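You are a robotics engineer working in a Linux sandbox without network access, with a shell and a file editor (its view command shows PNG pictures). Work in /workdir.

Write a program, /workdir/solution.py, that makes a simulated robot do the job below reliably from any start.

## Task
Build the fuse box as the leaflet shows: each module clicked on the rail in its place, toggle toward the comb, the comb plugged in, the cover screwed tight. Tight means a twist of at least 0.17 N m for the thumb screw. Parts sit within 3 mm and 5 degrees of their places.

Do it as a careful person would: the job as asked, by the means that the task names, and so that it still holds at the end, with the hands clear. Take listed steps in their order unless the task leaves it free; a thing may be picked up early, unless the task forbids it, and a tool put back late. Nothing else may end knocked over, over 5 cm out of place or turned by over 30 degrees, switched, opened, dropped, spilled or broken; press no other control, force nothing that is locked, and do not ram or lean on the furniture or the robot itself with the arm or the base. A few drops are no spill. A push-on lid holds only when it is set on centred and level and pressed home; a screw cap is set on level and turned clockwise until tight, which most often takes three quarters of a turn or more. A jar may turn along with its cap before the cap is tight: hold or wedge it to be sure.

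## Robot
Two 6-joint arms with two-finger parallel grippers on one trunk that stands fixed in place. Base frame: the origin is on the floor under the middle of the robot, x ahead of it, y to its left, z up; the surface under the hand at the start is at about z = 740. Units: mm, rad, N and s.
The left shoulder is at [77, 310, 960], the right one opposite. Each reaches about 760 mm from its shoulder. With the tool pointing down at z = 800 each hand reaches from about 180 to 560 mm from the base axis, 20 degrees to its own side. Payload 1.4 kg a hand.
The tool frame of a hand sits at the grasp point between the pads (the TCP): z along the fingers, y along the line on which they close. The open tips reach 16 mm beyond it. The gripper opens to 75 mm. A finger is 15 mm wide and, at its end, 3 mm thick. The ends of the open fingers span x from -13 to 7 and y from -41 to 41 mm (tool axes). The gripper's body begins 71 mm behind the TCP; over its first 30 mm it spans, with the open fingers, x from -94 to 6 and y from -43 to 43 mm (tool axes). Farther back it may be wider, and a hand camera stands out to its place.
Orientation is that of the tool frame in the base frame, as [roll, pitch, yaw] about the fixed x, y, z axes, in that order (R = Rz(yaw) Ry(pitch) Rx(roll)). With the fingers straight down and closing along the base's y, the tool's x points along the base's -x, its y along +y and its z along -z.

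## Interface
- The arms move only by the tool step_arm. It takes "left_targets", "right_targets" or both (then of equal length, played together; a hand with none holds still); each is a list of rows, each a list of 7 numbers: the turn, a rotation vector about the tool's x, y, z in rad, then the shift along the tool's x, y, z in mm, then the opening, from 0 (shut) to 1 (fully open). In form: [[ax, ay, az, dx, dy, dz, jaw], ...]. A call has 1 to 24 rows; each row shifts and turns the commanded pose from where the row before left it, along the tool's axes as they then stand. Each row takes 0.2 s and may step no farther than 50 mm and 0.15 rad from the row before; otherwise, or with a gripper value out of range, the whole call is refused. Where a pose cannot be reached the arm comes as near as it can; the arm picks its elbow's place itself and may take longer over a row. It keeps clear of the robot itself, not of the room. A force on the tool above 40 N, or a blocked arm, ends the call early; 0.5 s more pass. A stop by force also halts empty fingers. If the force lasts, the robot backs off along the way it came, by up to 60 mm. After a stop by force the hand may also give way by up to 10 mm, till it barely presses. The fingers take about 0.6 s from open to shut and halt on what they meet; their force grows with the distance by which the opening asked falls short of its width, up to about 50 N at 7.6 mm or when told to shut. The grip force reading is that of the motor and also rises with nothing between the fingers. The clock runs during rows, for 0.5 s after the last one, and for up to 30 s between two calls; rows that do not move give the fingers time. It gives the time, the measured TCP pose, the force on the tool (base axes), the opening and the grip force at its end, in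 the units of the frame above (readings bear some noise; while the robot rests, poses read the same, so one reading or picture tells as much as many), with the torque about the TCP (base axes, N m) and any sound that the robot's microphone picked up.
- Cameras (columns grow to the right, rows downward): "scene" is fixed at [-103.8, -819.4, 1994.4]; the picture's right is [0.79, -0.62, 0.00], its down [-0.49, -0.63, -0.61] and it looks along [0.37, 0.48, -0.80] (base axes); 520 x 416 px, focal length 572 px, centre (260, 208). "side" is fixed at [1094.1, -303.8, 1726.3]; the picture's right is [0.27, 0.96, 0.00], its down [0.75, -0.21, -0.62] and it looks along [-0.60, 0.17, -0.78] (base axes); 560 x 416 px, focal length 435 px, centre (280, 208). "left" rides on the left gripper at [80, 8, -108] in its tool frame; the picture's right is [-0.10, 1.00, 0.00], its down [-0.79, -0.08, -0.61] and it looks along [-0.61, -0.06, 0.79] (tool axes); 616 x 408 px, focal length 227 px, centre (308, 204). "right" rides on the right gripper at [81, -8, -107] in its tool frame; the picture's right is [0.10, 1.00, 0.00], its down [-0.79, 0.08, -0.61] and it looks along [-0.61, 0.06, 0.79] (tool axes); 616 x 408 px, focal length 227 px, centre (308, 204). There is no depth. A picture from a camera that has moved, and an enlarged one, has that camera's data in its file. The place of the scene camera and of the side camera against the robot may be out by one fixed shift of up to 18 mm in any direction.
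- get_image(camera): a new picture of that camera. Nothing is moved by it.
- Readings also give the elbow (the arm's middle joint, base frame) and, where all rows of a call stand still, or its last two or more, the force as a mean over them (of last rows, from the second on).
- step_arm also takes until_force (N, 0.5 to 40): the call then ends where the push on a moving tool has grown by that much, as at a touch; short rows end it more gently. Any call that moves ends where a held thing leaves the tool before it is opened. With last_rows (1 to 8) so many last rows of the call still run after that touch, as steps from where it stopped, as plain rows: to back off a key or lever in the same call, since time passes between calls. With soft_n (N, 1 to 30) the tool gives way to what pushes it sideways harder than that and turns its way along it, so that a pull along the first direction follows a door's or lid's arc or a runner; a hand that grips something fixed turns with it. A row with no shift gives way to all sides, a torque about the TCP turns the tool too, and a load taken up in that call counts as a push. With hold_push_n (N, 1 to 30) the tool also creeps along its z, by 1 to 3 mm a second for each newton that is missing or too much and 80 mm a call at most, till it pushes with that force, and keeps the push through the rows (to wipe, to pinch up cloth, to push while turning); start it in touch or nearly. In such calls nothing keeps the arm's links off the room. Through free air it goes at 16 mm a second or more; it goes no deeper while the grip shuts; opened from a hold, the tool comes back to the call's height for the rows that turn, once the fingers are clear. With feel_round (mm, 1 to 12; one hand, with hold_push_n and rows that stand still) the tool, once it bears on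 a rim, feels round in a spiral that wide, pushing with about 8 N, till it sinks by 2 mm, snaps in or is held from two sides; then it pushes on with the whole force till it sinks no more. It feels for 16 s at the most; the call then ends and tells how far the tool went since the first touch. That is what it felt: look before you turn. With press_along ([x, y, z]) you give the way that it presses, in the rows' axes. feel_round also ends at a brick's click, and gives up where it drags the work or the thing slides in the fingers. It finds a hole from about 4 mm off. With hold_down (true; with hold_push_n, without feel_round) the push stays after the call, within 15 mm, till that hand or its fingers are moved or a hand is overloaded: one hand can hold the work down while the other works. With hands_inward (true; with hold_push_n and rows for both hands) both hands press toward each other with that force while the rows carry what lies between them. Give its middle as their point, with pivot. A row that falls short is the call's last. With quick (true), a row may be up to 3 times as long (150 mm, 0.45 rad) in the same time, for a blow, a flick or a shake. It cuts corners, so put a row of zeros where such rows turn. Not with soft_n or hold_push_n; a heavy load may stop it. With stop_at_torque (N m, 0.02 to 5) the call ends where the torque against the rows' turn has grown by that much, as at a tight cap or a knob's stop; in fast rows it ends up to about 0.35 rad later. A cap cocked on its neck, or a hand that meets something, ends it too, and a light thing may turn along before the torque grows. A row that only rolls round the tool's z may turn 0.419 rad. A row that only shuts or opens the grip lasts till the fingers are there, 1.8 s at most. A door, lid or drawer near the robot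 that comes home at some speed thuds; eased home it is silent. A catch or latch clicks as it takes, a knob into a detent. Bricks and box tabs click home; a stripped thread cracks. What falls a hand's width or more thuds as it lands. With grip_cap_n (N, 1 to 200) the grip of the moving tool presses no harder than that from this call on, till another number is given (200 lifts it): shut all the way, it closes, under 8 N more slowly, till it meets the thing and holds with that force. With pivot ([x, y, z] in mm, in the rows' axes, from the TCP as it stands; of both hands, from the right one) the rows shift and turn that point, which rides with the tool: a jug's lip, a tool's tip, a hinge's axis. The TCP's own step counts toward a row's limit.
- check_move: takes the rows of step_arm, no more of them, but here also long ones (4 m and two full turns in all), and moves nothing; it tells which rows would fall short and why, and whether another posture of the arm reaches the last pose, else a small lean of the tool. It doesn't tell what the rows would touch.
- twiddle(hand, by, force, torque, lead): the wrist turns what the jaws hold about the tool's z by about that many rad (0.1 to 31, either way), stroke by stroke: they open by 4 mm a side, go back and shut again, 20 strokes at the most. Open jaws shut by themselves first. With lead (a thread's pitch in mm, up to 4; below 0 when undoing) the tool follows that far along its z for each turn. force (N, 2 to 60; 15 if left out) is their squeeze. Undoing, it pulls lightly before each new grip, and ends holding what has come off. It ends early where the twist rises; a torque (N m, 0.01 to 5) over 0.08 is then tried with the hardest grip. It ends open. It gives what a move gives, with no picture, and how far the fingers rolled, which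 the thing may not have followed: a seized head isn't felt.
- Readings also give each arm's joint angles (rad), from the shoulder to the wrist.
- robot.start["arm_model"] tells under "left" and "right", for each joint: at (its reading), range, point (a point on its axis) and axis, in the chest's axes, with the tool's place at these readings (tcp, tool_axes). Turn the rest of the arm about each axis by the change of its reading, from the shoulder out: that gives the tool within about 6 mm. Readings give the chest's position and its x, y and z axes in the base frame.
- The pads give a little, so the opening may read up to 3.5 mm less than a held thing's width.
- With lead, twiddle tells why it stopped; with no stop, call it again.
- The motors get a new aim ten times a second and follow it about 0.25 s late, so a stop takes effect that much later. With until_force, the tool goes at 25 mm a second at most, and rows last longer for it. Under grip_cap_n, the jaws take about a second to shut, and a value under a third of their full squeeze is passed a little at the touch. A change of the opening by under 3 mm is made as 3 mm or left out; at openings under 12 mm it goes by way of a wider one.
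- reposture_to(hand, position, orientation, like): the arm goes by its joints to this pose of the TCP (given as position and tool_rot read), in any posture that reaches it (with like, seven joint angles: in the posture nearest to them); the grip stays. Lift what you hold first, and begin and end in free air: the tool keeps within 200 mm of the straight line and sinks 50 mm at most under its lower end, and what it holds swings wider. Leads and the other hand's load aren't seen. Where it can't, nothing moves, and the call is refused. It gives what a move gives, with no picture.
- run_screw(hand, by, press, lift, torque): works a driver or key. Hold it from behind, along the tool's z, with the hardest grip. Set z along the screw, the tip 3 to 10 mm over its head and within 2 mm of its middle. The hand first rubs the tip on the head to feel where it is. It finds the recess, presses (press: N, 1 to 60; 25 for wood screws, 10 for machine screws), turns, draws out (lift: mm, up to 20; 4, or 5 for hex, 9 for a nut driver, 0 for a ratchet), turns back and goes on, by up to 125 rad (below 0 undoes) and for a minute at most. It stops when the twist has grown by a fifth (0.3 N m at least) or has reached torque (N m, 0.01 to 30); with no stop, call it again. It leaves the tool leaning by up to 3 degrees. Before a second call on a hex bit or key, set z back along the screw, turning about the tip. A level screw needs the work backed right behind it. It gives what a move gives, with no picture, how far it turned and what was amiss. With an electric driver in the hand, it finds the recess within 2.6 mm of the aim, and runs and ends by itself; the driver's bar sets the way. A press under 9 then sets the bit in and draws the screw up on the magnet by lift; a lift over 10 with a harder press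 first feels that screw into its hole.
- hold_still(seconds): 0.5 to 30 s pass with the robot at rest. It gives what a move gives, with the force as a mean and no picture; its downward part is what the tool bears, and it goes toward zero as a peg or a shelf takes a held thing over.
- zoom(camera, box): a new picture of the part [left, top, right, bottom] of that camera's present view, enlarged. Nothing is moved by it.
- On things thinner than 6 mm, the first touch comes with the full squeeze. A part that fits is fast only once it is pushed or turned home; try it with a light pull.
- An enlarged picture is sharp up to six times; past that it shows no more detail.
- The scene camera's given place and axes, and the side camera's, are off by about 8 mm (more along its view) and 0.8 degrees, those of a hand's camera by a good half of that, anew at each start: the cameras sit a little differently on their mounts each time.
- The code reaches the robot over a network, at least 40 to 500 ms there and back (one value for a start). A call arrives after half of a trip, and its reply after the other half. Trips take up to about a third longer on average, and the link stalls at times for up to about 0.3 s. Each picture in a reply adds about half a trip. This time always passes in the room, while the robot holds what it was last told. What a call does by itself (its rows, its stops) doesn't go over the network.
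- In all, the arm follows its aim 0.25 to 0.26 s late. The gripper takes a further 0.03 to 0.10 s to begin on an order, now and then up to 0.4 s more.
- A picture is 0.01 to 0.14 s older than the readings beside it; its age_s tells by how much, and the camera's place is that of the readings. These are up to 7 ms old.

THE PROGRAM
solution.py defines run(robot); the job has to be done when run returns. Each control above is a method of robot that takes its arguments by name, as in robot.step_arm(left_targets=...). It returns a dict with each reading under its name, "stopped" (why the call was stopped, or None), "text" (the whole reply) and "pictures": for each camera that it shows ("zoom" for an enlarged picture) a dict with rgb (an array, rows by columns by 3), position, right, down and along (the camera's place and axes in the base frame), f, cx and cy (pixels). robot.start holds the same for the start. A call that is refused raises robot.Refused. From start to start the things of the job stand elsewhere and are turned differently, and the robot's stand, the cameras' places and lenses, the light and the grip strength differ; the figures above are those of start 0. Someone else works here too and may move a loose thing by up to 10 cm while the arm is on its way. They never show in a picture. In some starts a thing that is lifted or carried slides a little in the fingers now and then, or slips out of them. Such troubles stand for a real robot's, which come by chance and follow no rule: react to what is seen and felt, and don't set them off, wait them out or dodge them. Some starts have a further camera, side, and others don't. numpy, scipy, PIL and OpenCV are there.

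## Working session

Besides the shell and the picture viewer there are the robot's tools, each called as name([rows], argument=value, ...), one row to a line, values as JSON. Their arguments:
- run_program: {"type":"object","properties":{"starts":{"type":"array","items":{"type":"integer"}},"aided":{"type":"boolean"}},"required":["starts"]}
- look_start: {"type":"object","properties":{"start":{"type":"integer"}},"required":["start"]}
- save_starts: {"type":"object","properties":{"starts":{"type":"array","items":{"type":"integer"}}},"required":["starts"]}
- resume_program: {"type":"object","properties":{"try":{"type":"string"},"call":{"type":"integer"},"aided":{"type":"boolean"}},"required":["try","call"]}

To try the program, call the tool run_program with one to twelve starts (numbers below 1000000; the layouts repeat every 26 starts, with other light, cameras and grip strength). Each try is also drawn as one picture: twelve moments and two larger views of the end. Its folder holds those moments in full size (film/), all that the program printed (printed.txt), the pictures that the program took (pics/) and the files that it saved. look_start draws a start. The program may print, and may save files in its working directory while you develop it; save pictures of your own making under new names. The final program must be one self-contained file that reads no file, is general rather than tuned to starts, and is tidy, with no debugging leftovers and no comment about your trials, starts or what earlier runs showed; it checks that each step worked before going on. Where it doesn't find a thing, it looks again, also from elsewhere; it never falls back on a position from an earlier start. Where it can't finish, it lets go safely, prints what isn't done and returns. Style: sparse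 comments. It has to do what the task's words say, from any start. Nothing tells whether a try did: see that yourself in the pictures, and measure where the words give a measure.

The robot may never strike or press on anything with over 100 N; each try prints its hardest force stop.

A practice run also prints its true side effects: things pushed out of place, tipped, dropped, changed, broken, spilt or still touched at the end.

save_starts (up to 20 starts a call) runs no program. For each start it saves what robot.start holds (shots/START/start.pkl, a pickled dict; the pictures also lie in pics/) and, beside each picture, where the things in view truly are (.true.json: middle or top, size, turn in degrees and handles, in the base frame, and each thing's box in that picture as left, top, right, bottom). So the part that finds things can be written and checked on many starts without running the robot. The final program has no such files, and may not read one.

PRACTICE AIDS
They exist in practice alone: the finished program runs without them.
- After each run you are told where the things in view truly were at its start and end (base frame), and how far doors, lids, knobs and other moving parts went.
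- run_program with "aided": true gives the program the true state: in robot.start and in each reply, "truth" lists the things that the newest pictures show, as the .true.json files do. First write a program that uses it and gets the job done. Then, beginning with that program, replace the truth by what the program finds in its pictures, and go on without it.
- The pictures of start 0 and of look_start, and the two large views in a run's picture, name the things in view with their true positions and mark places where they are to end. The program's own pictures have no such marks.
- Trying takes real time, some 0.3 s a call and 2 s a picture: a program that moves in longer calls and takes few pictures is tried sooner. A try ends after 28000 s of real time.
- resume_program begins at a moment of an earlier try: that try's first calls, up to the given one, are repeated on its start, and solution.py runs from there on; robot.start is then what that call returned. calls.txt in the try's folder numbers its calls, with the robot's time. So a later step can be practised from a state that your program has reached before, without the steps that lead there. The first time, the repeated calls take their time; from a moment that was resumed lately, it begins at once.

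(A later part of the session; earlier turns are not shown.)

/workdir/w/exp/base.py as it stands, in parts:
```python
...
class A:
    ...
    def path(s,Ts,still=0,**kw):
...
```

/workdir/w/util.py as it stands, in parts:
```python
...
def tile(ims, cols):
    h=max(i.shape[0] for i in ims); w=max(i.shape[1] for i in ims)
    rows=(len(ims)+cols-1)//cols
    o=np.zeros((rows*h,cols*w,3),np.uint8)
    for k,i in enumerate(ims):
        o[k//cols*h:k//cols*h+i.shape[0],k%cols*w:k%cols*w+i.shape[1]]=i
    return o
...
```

```bash
cd /workdir; ls runs/064_start97/pics | grep png | sort -n | tr '\n' ' ' | cut -c1-4000; echo; grep -n "def tighten" -A48 w/src/i_build.py | head -120
```

```text
000_left.png 000_right.png 000_scene.png 000_side.png 003_zoom.png 005_zoom.png 008_zoom.png 011_zoom.png 017_zoom.png 018_zoom.png 019_zoom.png 020_zoom.png 021_zoom.png 022_zoom.png 024_zoom.png 025_zoom.png 026_zoom.png 027_zoom.png 028_zoom.png 029_zoom.png 032_zoom.png 033_zoom.png 034_zoom.png 035_zoom.png 036_zoom.png 037_zoom.png 041_zoom.png 042_zoom.png 043_zoom.png 044_zoom.png 045_zoom.png 046_zoom.png 051_zoom.png 052_zoom.png 053_zoom.png 054_zoom.png 055_zoom.png 056_zoom.png 058_zoom.png 059_zoom.png 060_zoom.png 061_zoom.png 062_zoom.png 063_zoom.png 066_zoom.png 067_zoom.png 068_zoom.png 069_zoom.png 070_zoom.png 071_zoom.png 075_zoom.png 076_zoom.png 077_zoom.png 078_zoom.png 079_zoom.png 080_zoom.png 083_zoom.png 085_zoom.png 088_zoom.png 095_zoom.png 098_zoom.png 100_zoom.png 108_zoom.png 110_zoom.png 120_zoom.png 125_zoom.png 138_zoom.png 142_right.png 159_right.png 166_zoom.png 168_zoom.png 181_zoom.png 184_zoom.png 185_left.png 186_zoom.png 193_left.png 194_zoom.png 197_left.png 198_zoom.png 203_left.png 204_zoom.png 214_left.png 215_zoom.png 225_zoom.png 226_zoom.png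 230_zoom.png 232_zoom.png 245_zoom.png 249_zoom.png 261_zoom.png 265_zoom.png 267_zoom.png 276_zoom.png 280_zoom.png 281_left.png 282_zoom.png 287_left.png 288_zoom.png 304_left.png 305_zoom.png 308_zoom.png 310_zoom.png 319_zoom.png 322_zoom.png 327_zoom.png 328_zoom.png 330_zoom.png 331_zoom.png 345_zoom.png 352_zoom.png 353_right.png 354_zoom.png 360_right.png 361_zoom.png 366_right.png 367_zoom.png 372_right.png 373_zoom.png 381_right.png 382_zoom.png 392_right.png 393_zoom.png 399_zoom.png 401_zoom.png 409_zoom.png 412_zoom.png 413_left.png 414_zoom.png 420_left.png 421_zoom.png 427_left.png 428_zoom.png 430_left.png 431_zoom.png 436_left.png 437_zoom.png 451_zoom.png 452_zoom.png 456_zoom.png 458_zoom.png 467_zoom.png 471_zoom.png 472_left.png 473_zoom.png 478_left.png 479_zoom.png 489_left.png 490_zoom.png 495_left.png 496_zoom.png 499_left.png 500_zoom.png 505_left.png 506_zoom.png 519_zoom.png 520_zoom.png 523_zoom.png 525_zoom.png 533_zoom.png 536_zoom.png 537_left.png 538_zoom.png 546_left.png 547_zoom.png 550_left.png 551_zoom.png 554_left.png 555_zoom.png 563_left.png 564_zoom.png 567_left.png 568_zoom.png 573_left.png 574_zoom.png 591_zoom.png 592_zoom.png 595_zoom.png 597_zoom.png 610_zoom.png 614_zoom.png 615_left.png 616_zoom.png 622_left.png 623_zoom.png 625_left.png 626_zoom.png 632_left.png 633_zoom.png 637_left.png 638_zoom.png 644_left.png 645_zoom.png 659_zoom.png 660_zoom.png 664_zoom.png 666_zoom.png 676_zoom.png 680_zoom.png 681_left.png 682_zoom.png 690_left.png 691_zoom.png 694_left.png 695_zoom.png 704_left.png 705_zoom.png 710_left.png 711_zoom.png 723_left.png 724_zoom.png 728_zoom.png 730_zoom.png 740_zoom.png 744_zoom.png 745_left.png 746_zoom.png 750_left.png 751_zoom.png 760_left.png 761_zoom.png 764_left.png 765_zoom.png 769_left.png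 770_zoom.png 785_left.png 786_zoom.png 792_zoom.png 794_zoom.png 800_zoom.png 804_zoom.png 808_zoom.png 809_zoom.png 811_zoom.png 812_zoom.png 825_zoom.png 831_zoom.png 832_left.png 833_zoom.png 840_left.png 841_zoom.png 849_left.png 850_zoom.png 853_left.png 854_zoom.png 860_left.png 861_zoom.png 870_left.png 871_zoom.png 877_zoom.png 878_zoom.png 884_zoom.png 886_zoom.png 893_zoom.png 897_zoom.png 911_zoom.png 915_zoom.png 917_zoom.png 926_zoom.png 930_zoom.png 931_right.png 932_zoom.png 936_right.png 937_zoom.png 942_right.png 943_zoom.png 945_right.png 946_zoom.png 948_right.png 949_zoom.png 954_right.png 955_zoom.png 959_right.png 960_zoom.png 962_right.png 963_zoom.png 968_right.png 969_zoom.png 982_zoom.png 983_zoom.png 986_zoom.png 988_zoom.png 1000_zoom.png 1004_zoom.png 1005_right.png 1006_zoom.png 1012_right.png 1013_zoom.png 1017_right.png 1018_zoom.png 1037_zoom.png 1038_zoom.png 1151_zoom.png 1152_zoom.png 1158_zoom.png 1160_zoom.png 1163_zoom.png 1164_zoom.png 1165_zoom.png 1166_zoom.png 1167_zoom.png 1168_zoom.png 1170_zoom.png 1171_zoom.png 1172_zoom.png 117

287:    def tighten(self, thing):
288-        """Runs a screw down with a grip so light that it slips once the screw is home, then tightens it.
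289-        The twist is counted beyond what the motors give while the screw still runs freely."""
290-        scene, grip = self.scene, (0, 0, SHAFT + 22.5)
291-        place = apply(scene.box.T @ thing.goal, grip)
292-        arm = max(self.arms, key=lambda a: a.kin.inverse(self.stroke(a, place), a.offset)[1].min())
293-        self.park(self.other(arm))
294-        self.travel(arm, shift(z=28) @ self.stroke(arm, place)[14], 42, True)
295-        B, off = self.see_screw(arm, thing)
296-        if not thing.fast and (off is None or not 2 < off[2] < 9.5):
297-            thing.lose(thing.T)
298-            raise Trouble("the thumb screw does not stand in its hole")
299-        thing.fast = True
300-        tools = self.stroke(arm, apply(B @ thing.goal, grip) + (0 if off is None else off * [0.5, 0.5, 0]))
301-        self.creep(arm, shift(z=2) @ tools[14], 6)
302-        idle, tight, misses = [self.twist_in_air(arm, tools)], False, 0
303-        for k in range(18):
304-            self.regrip(arm, tools[::-1], 9)
305-            felt = [self.twist(arm, tools[1:21]), self.twist(arm, tools[21:])]
306-            print("stroke", k, felt, np.median(idle) * 100, pose_error(arm.T, tools[-1])[:3], arm.width)
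307-            if None in felt:
308-                misses += 1
309-            elif np.mean(felt) < np.median(idle) + 0.07 and k < 13:
310-                idle += felt
311-            else:
312-                tight = self.twist_hard(arm, tools, np.median(idle))
313-            if tight or misses > 3:
314-                break
315-        arm.relax()
316-        arm.grip(42)
317-        self.slide(arm, shift(z=40) @ arm.T, 6)
318-        if tight:
319-            return self.inspect(arm, thing, 4.0)
320-        off = self.see_screw(arm, thing)[1]
321-        thing.fast = misses <= 3 if off is None else off[2] < 3.3
322-        raise Trouble("the thumb screw would not get tight")
323-
324-    def see_screw(self, arm, thing):
325-        """The pose of the box, and the shift of a screw from its tight place, or None if it is not in its hole."""
326-        B = self.see_box(arm)
327-        score, off, _ = self.locate(arm, thing, B, [shift(z=z) @ B @ thing.goal for z in (0, 3, 6)])
328-        return B, off if score > 0.25 and np.linalg.norm(off[:2]) < 4.5 else None
329-
330-    def twist_hard(self, arm, tools, idle):
331-        """Turns with a firm grip, in small steps. Returns whether the screw is tight."""
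332-        self.regrip(arm, tools[:15:-1], 24)
333-        for before, tool in zip(tools[16:], tools[17:]):
334-            twist = self.twist(arm, [blend(before, tool, 0.5), tool])
335-            print("  firm", twist and (twist - idle) * 100, pose_error(arm.T, tool)[:3])
```

```bash
cd /workdir/w; python3 - <<'E'
import cv2,glob,os,numpy as np
from util import tile
def lab(p,t,w=616):
    im=cv2.resize(cv2.imread(p),(w,w*408//616),interpolation=cv2.INTER_AREA);cv2.putText(im,t,(5,20),0,.65,(0,255,255),2);return im
R='/workdir/runs/064_start'
cv2.imwrite('o1.png',tile([lab(R+'91/pics/957_right.png','91 #957'),lab(R+'91/pics/853_left.png','91 #853'),lab(R+'97/pics/931_right.png','97 #931'),lab(R+'97/pics/832_left.png','97 #832')],2))
out=[]
for s in range(90,102):
    P=sorted(glob.glob(f'{R}{s}/pics/*.png'),key=lambda f:int(os.path.basename(f).split('_')[0]))
    out.append(lab(P[-2],f'{s} {os.path.basename(P[-2])[:-4]}',440))
cv2.imwrite('o2.png',tile(out,3))
E
sed -n 330,350p src/i_build.py
```

```text
    def twist_hard(self, arm, tools, idle):
        """Turns with a firm grip, in small steps. Returns whether the screw is tight."""
        self.regrip(arm, tools[:15:-1], 24)
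        for before, tool in zip(tools[16:], tools[17:]):
            twist = self.twist(arm, [blend(before, tool, 0.5), tool])
            print("  firm", twist and (twist - idle) * 100, pose_error(arm.T, tool)[:3])
            if twist is None or twist - idle > self.TWIST:
                return twist is not None
        return False

    def twist_in_air(self, arm, tools):
        """What the joints' friction alone makes the twist read."""
        arm.follow([arm.kin.reach(shift(z=2) @ T, arm.offset) for T in tools[15:]])
        return float(arm.reply[arm.name + "_moment"][2])

    def back_off(self, arm):
        """Draws a hand out from among things: a held part straight up, empty fingers back first."""
        arm.resync(arm.motors)
        arm.relax()
        if arm.part and arm.pinch is None:
            self.put_down(arm)
```

View /workdir/w/o1.png

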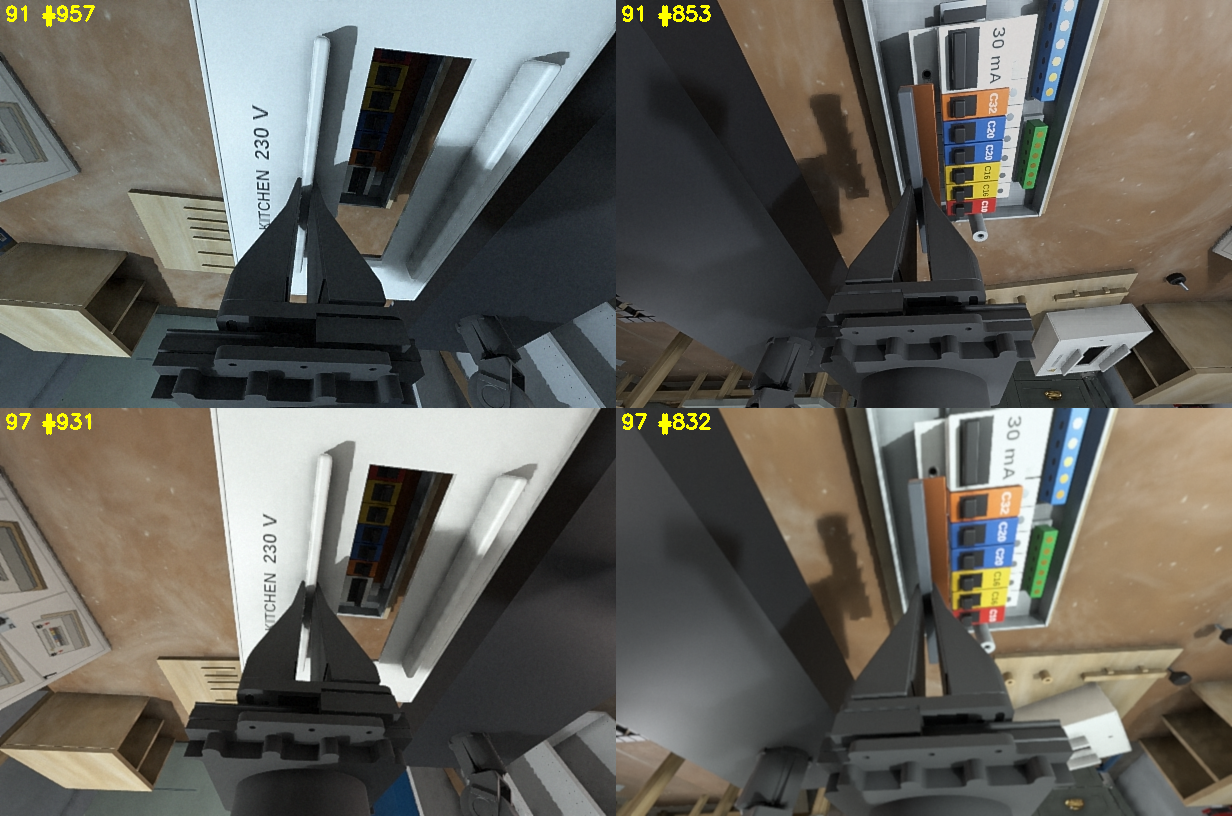

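View /workdir/w/o2.png

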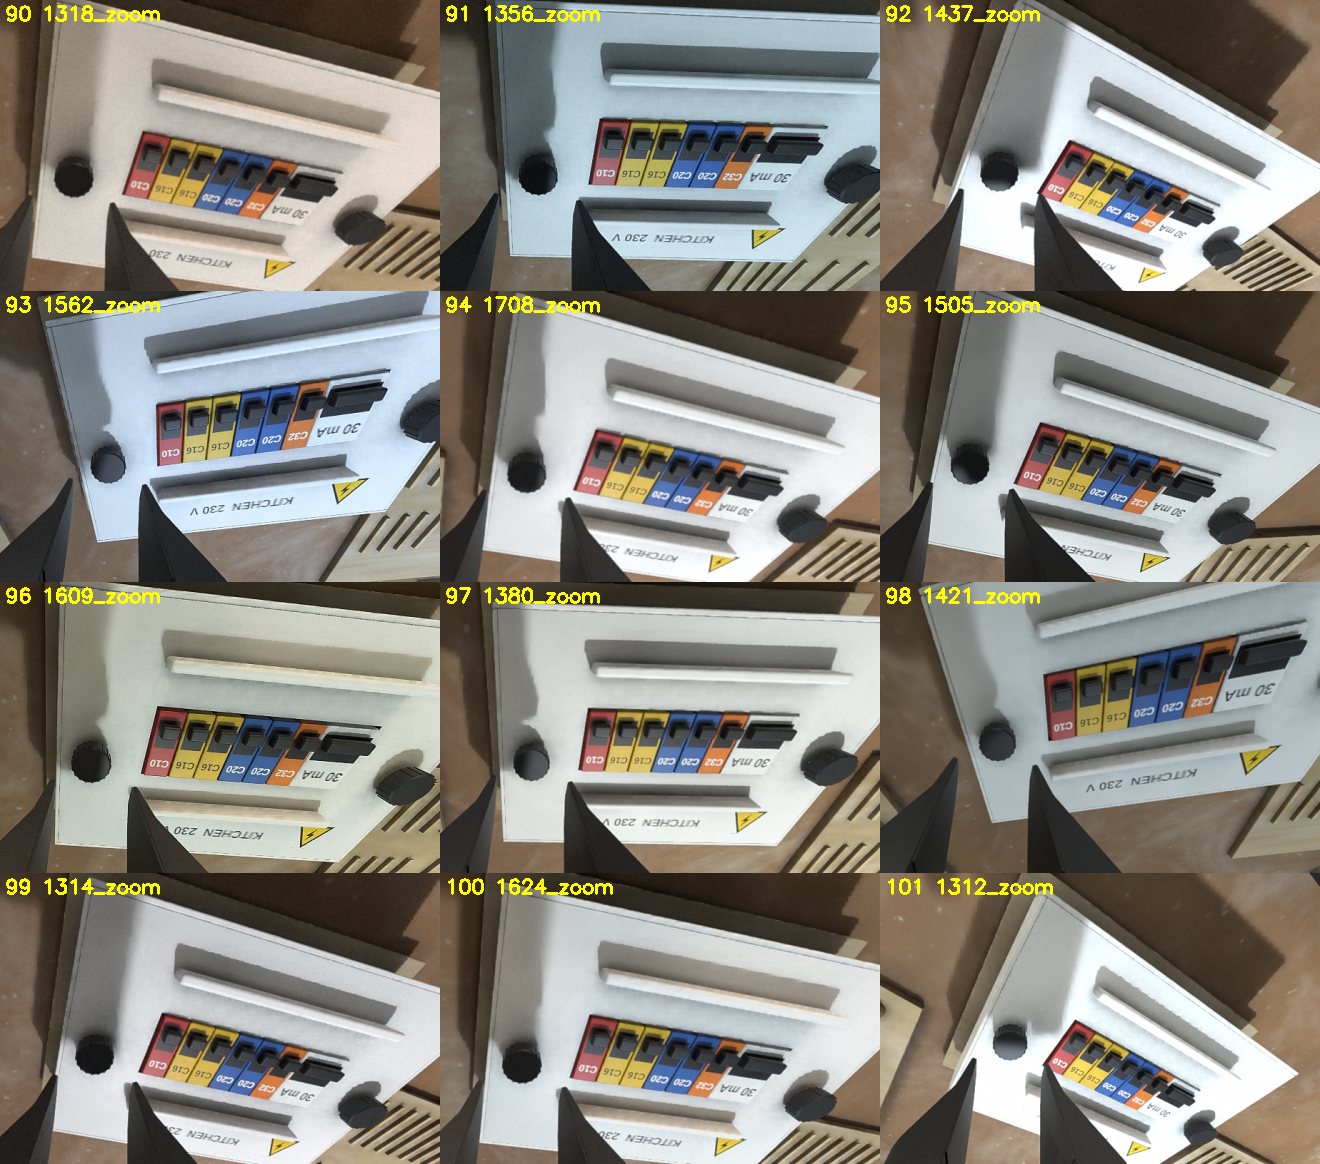

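```bash
cd /workdir; cmp solution.py runs/064_start101/solution.py && echo "same file as run 064"; grep -niE "truth|pickle|/workdir|open\(|imwrite|imread|snap\(|traceback|TODO|debug|start [0-9]|earlier run|harness" solution.py; grep -n "TWIST" solution.py
```

```text
same file as run 064
2571:    TWIST = 0.32
2885:            if twist is None or twist - idle > self.TWIST:
```

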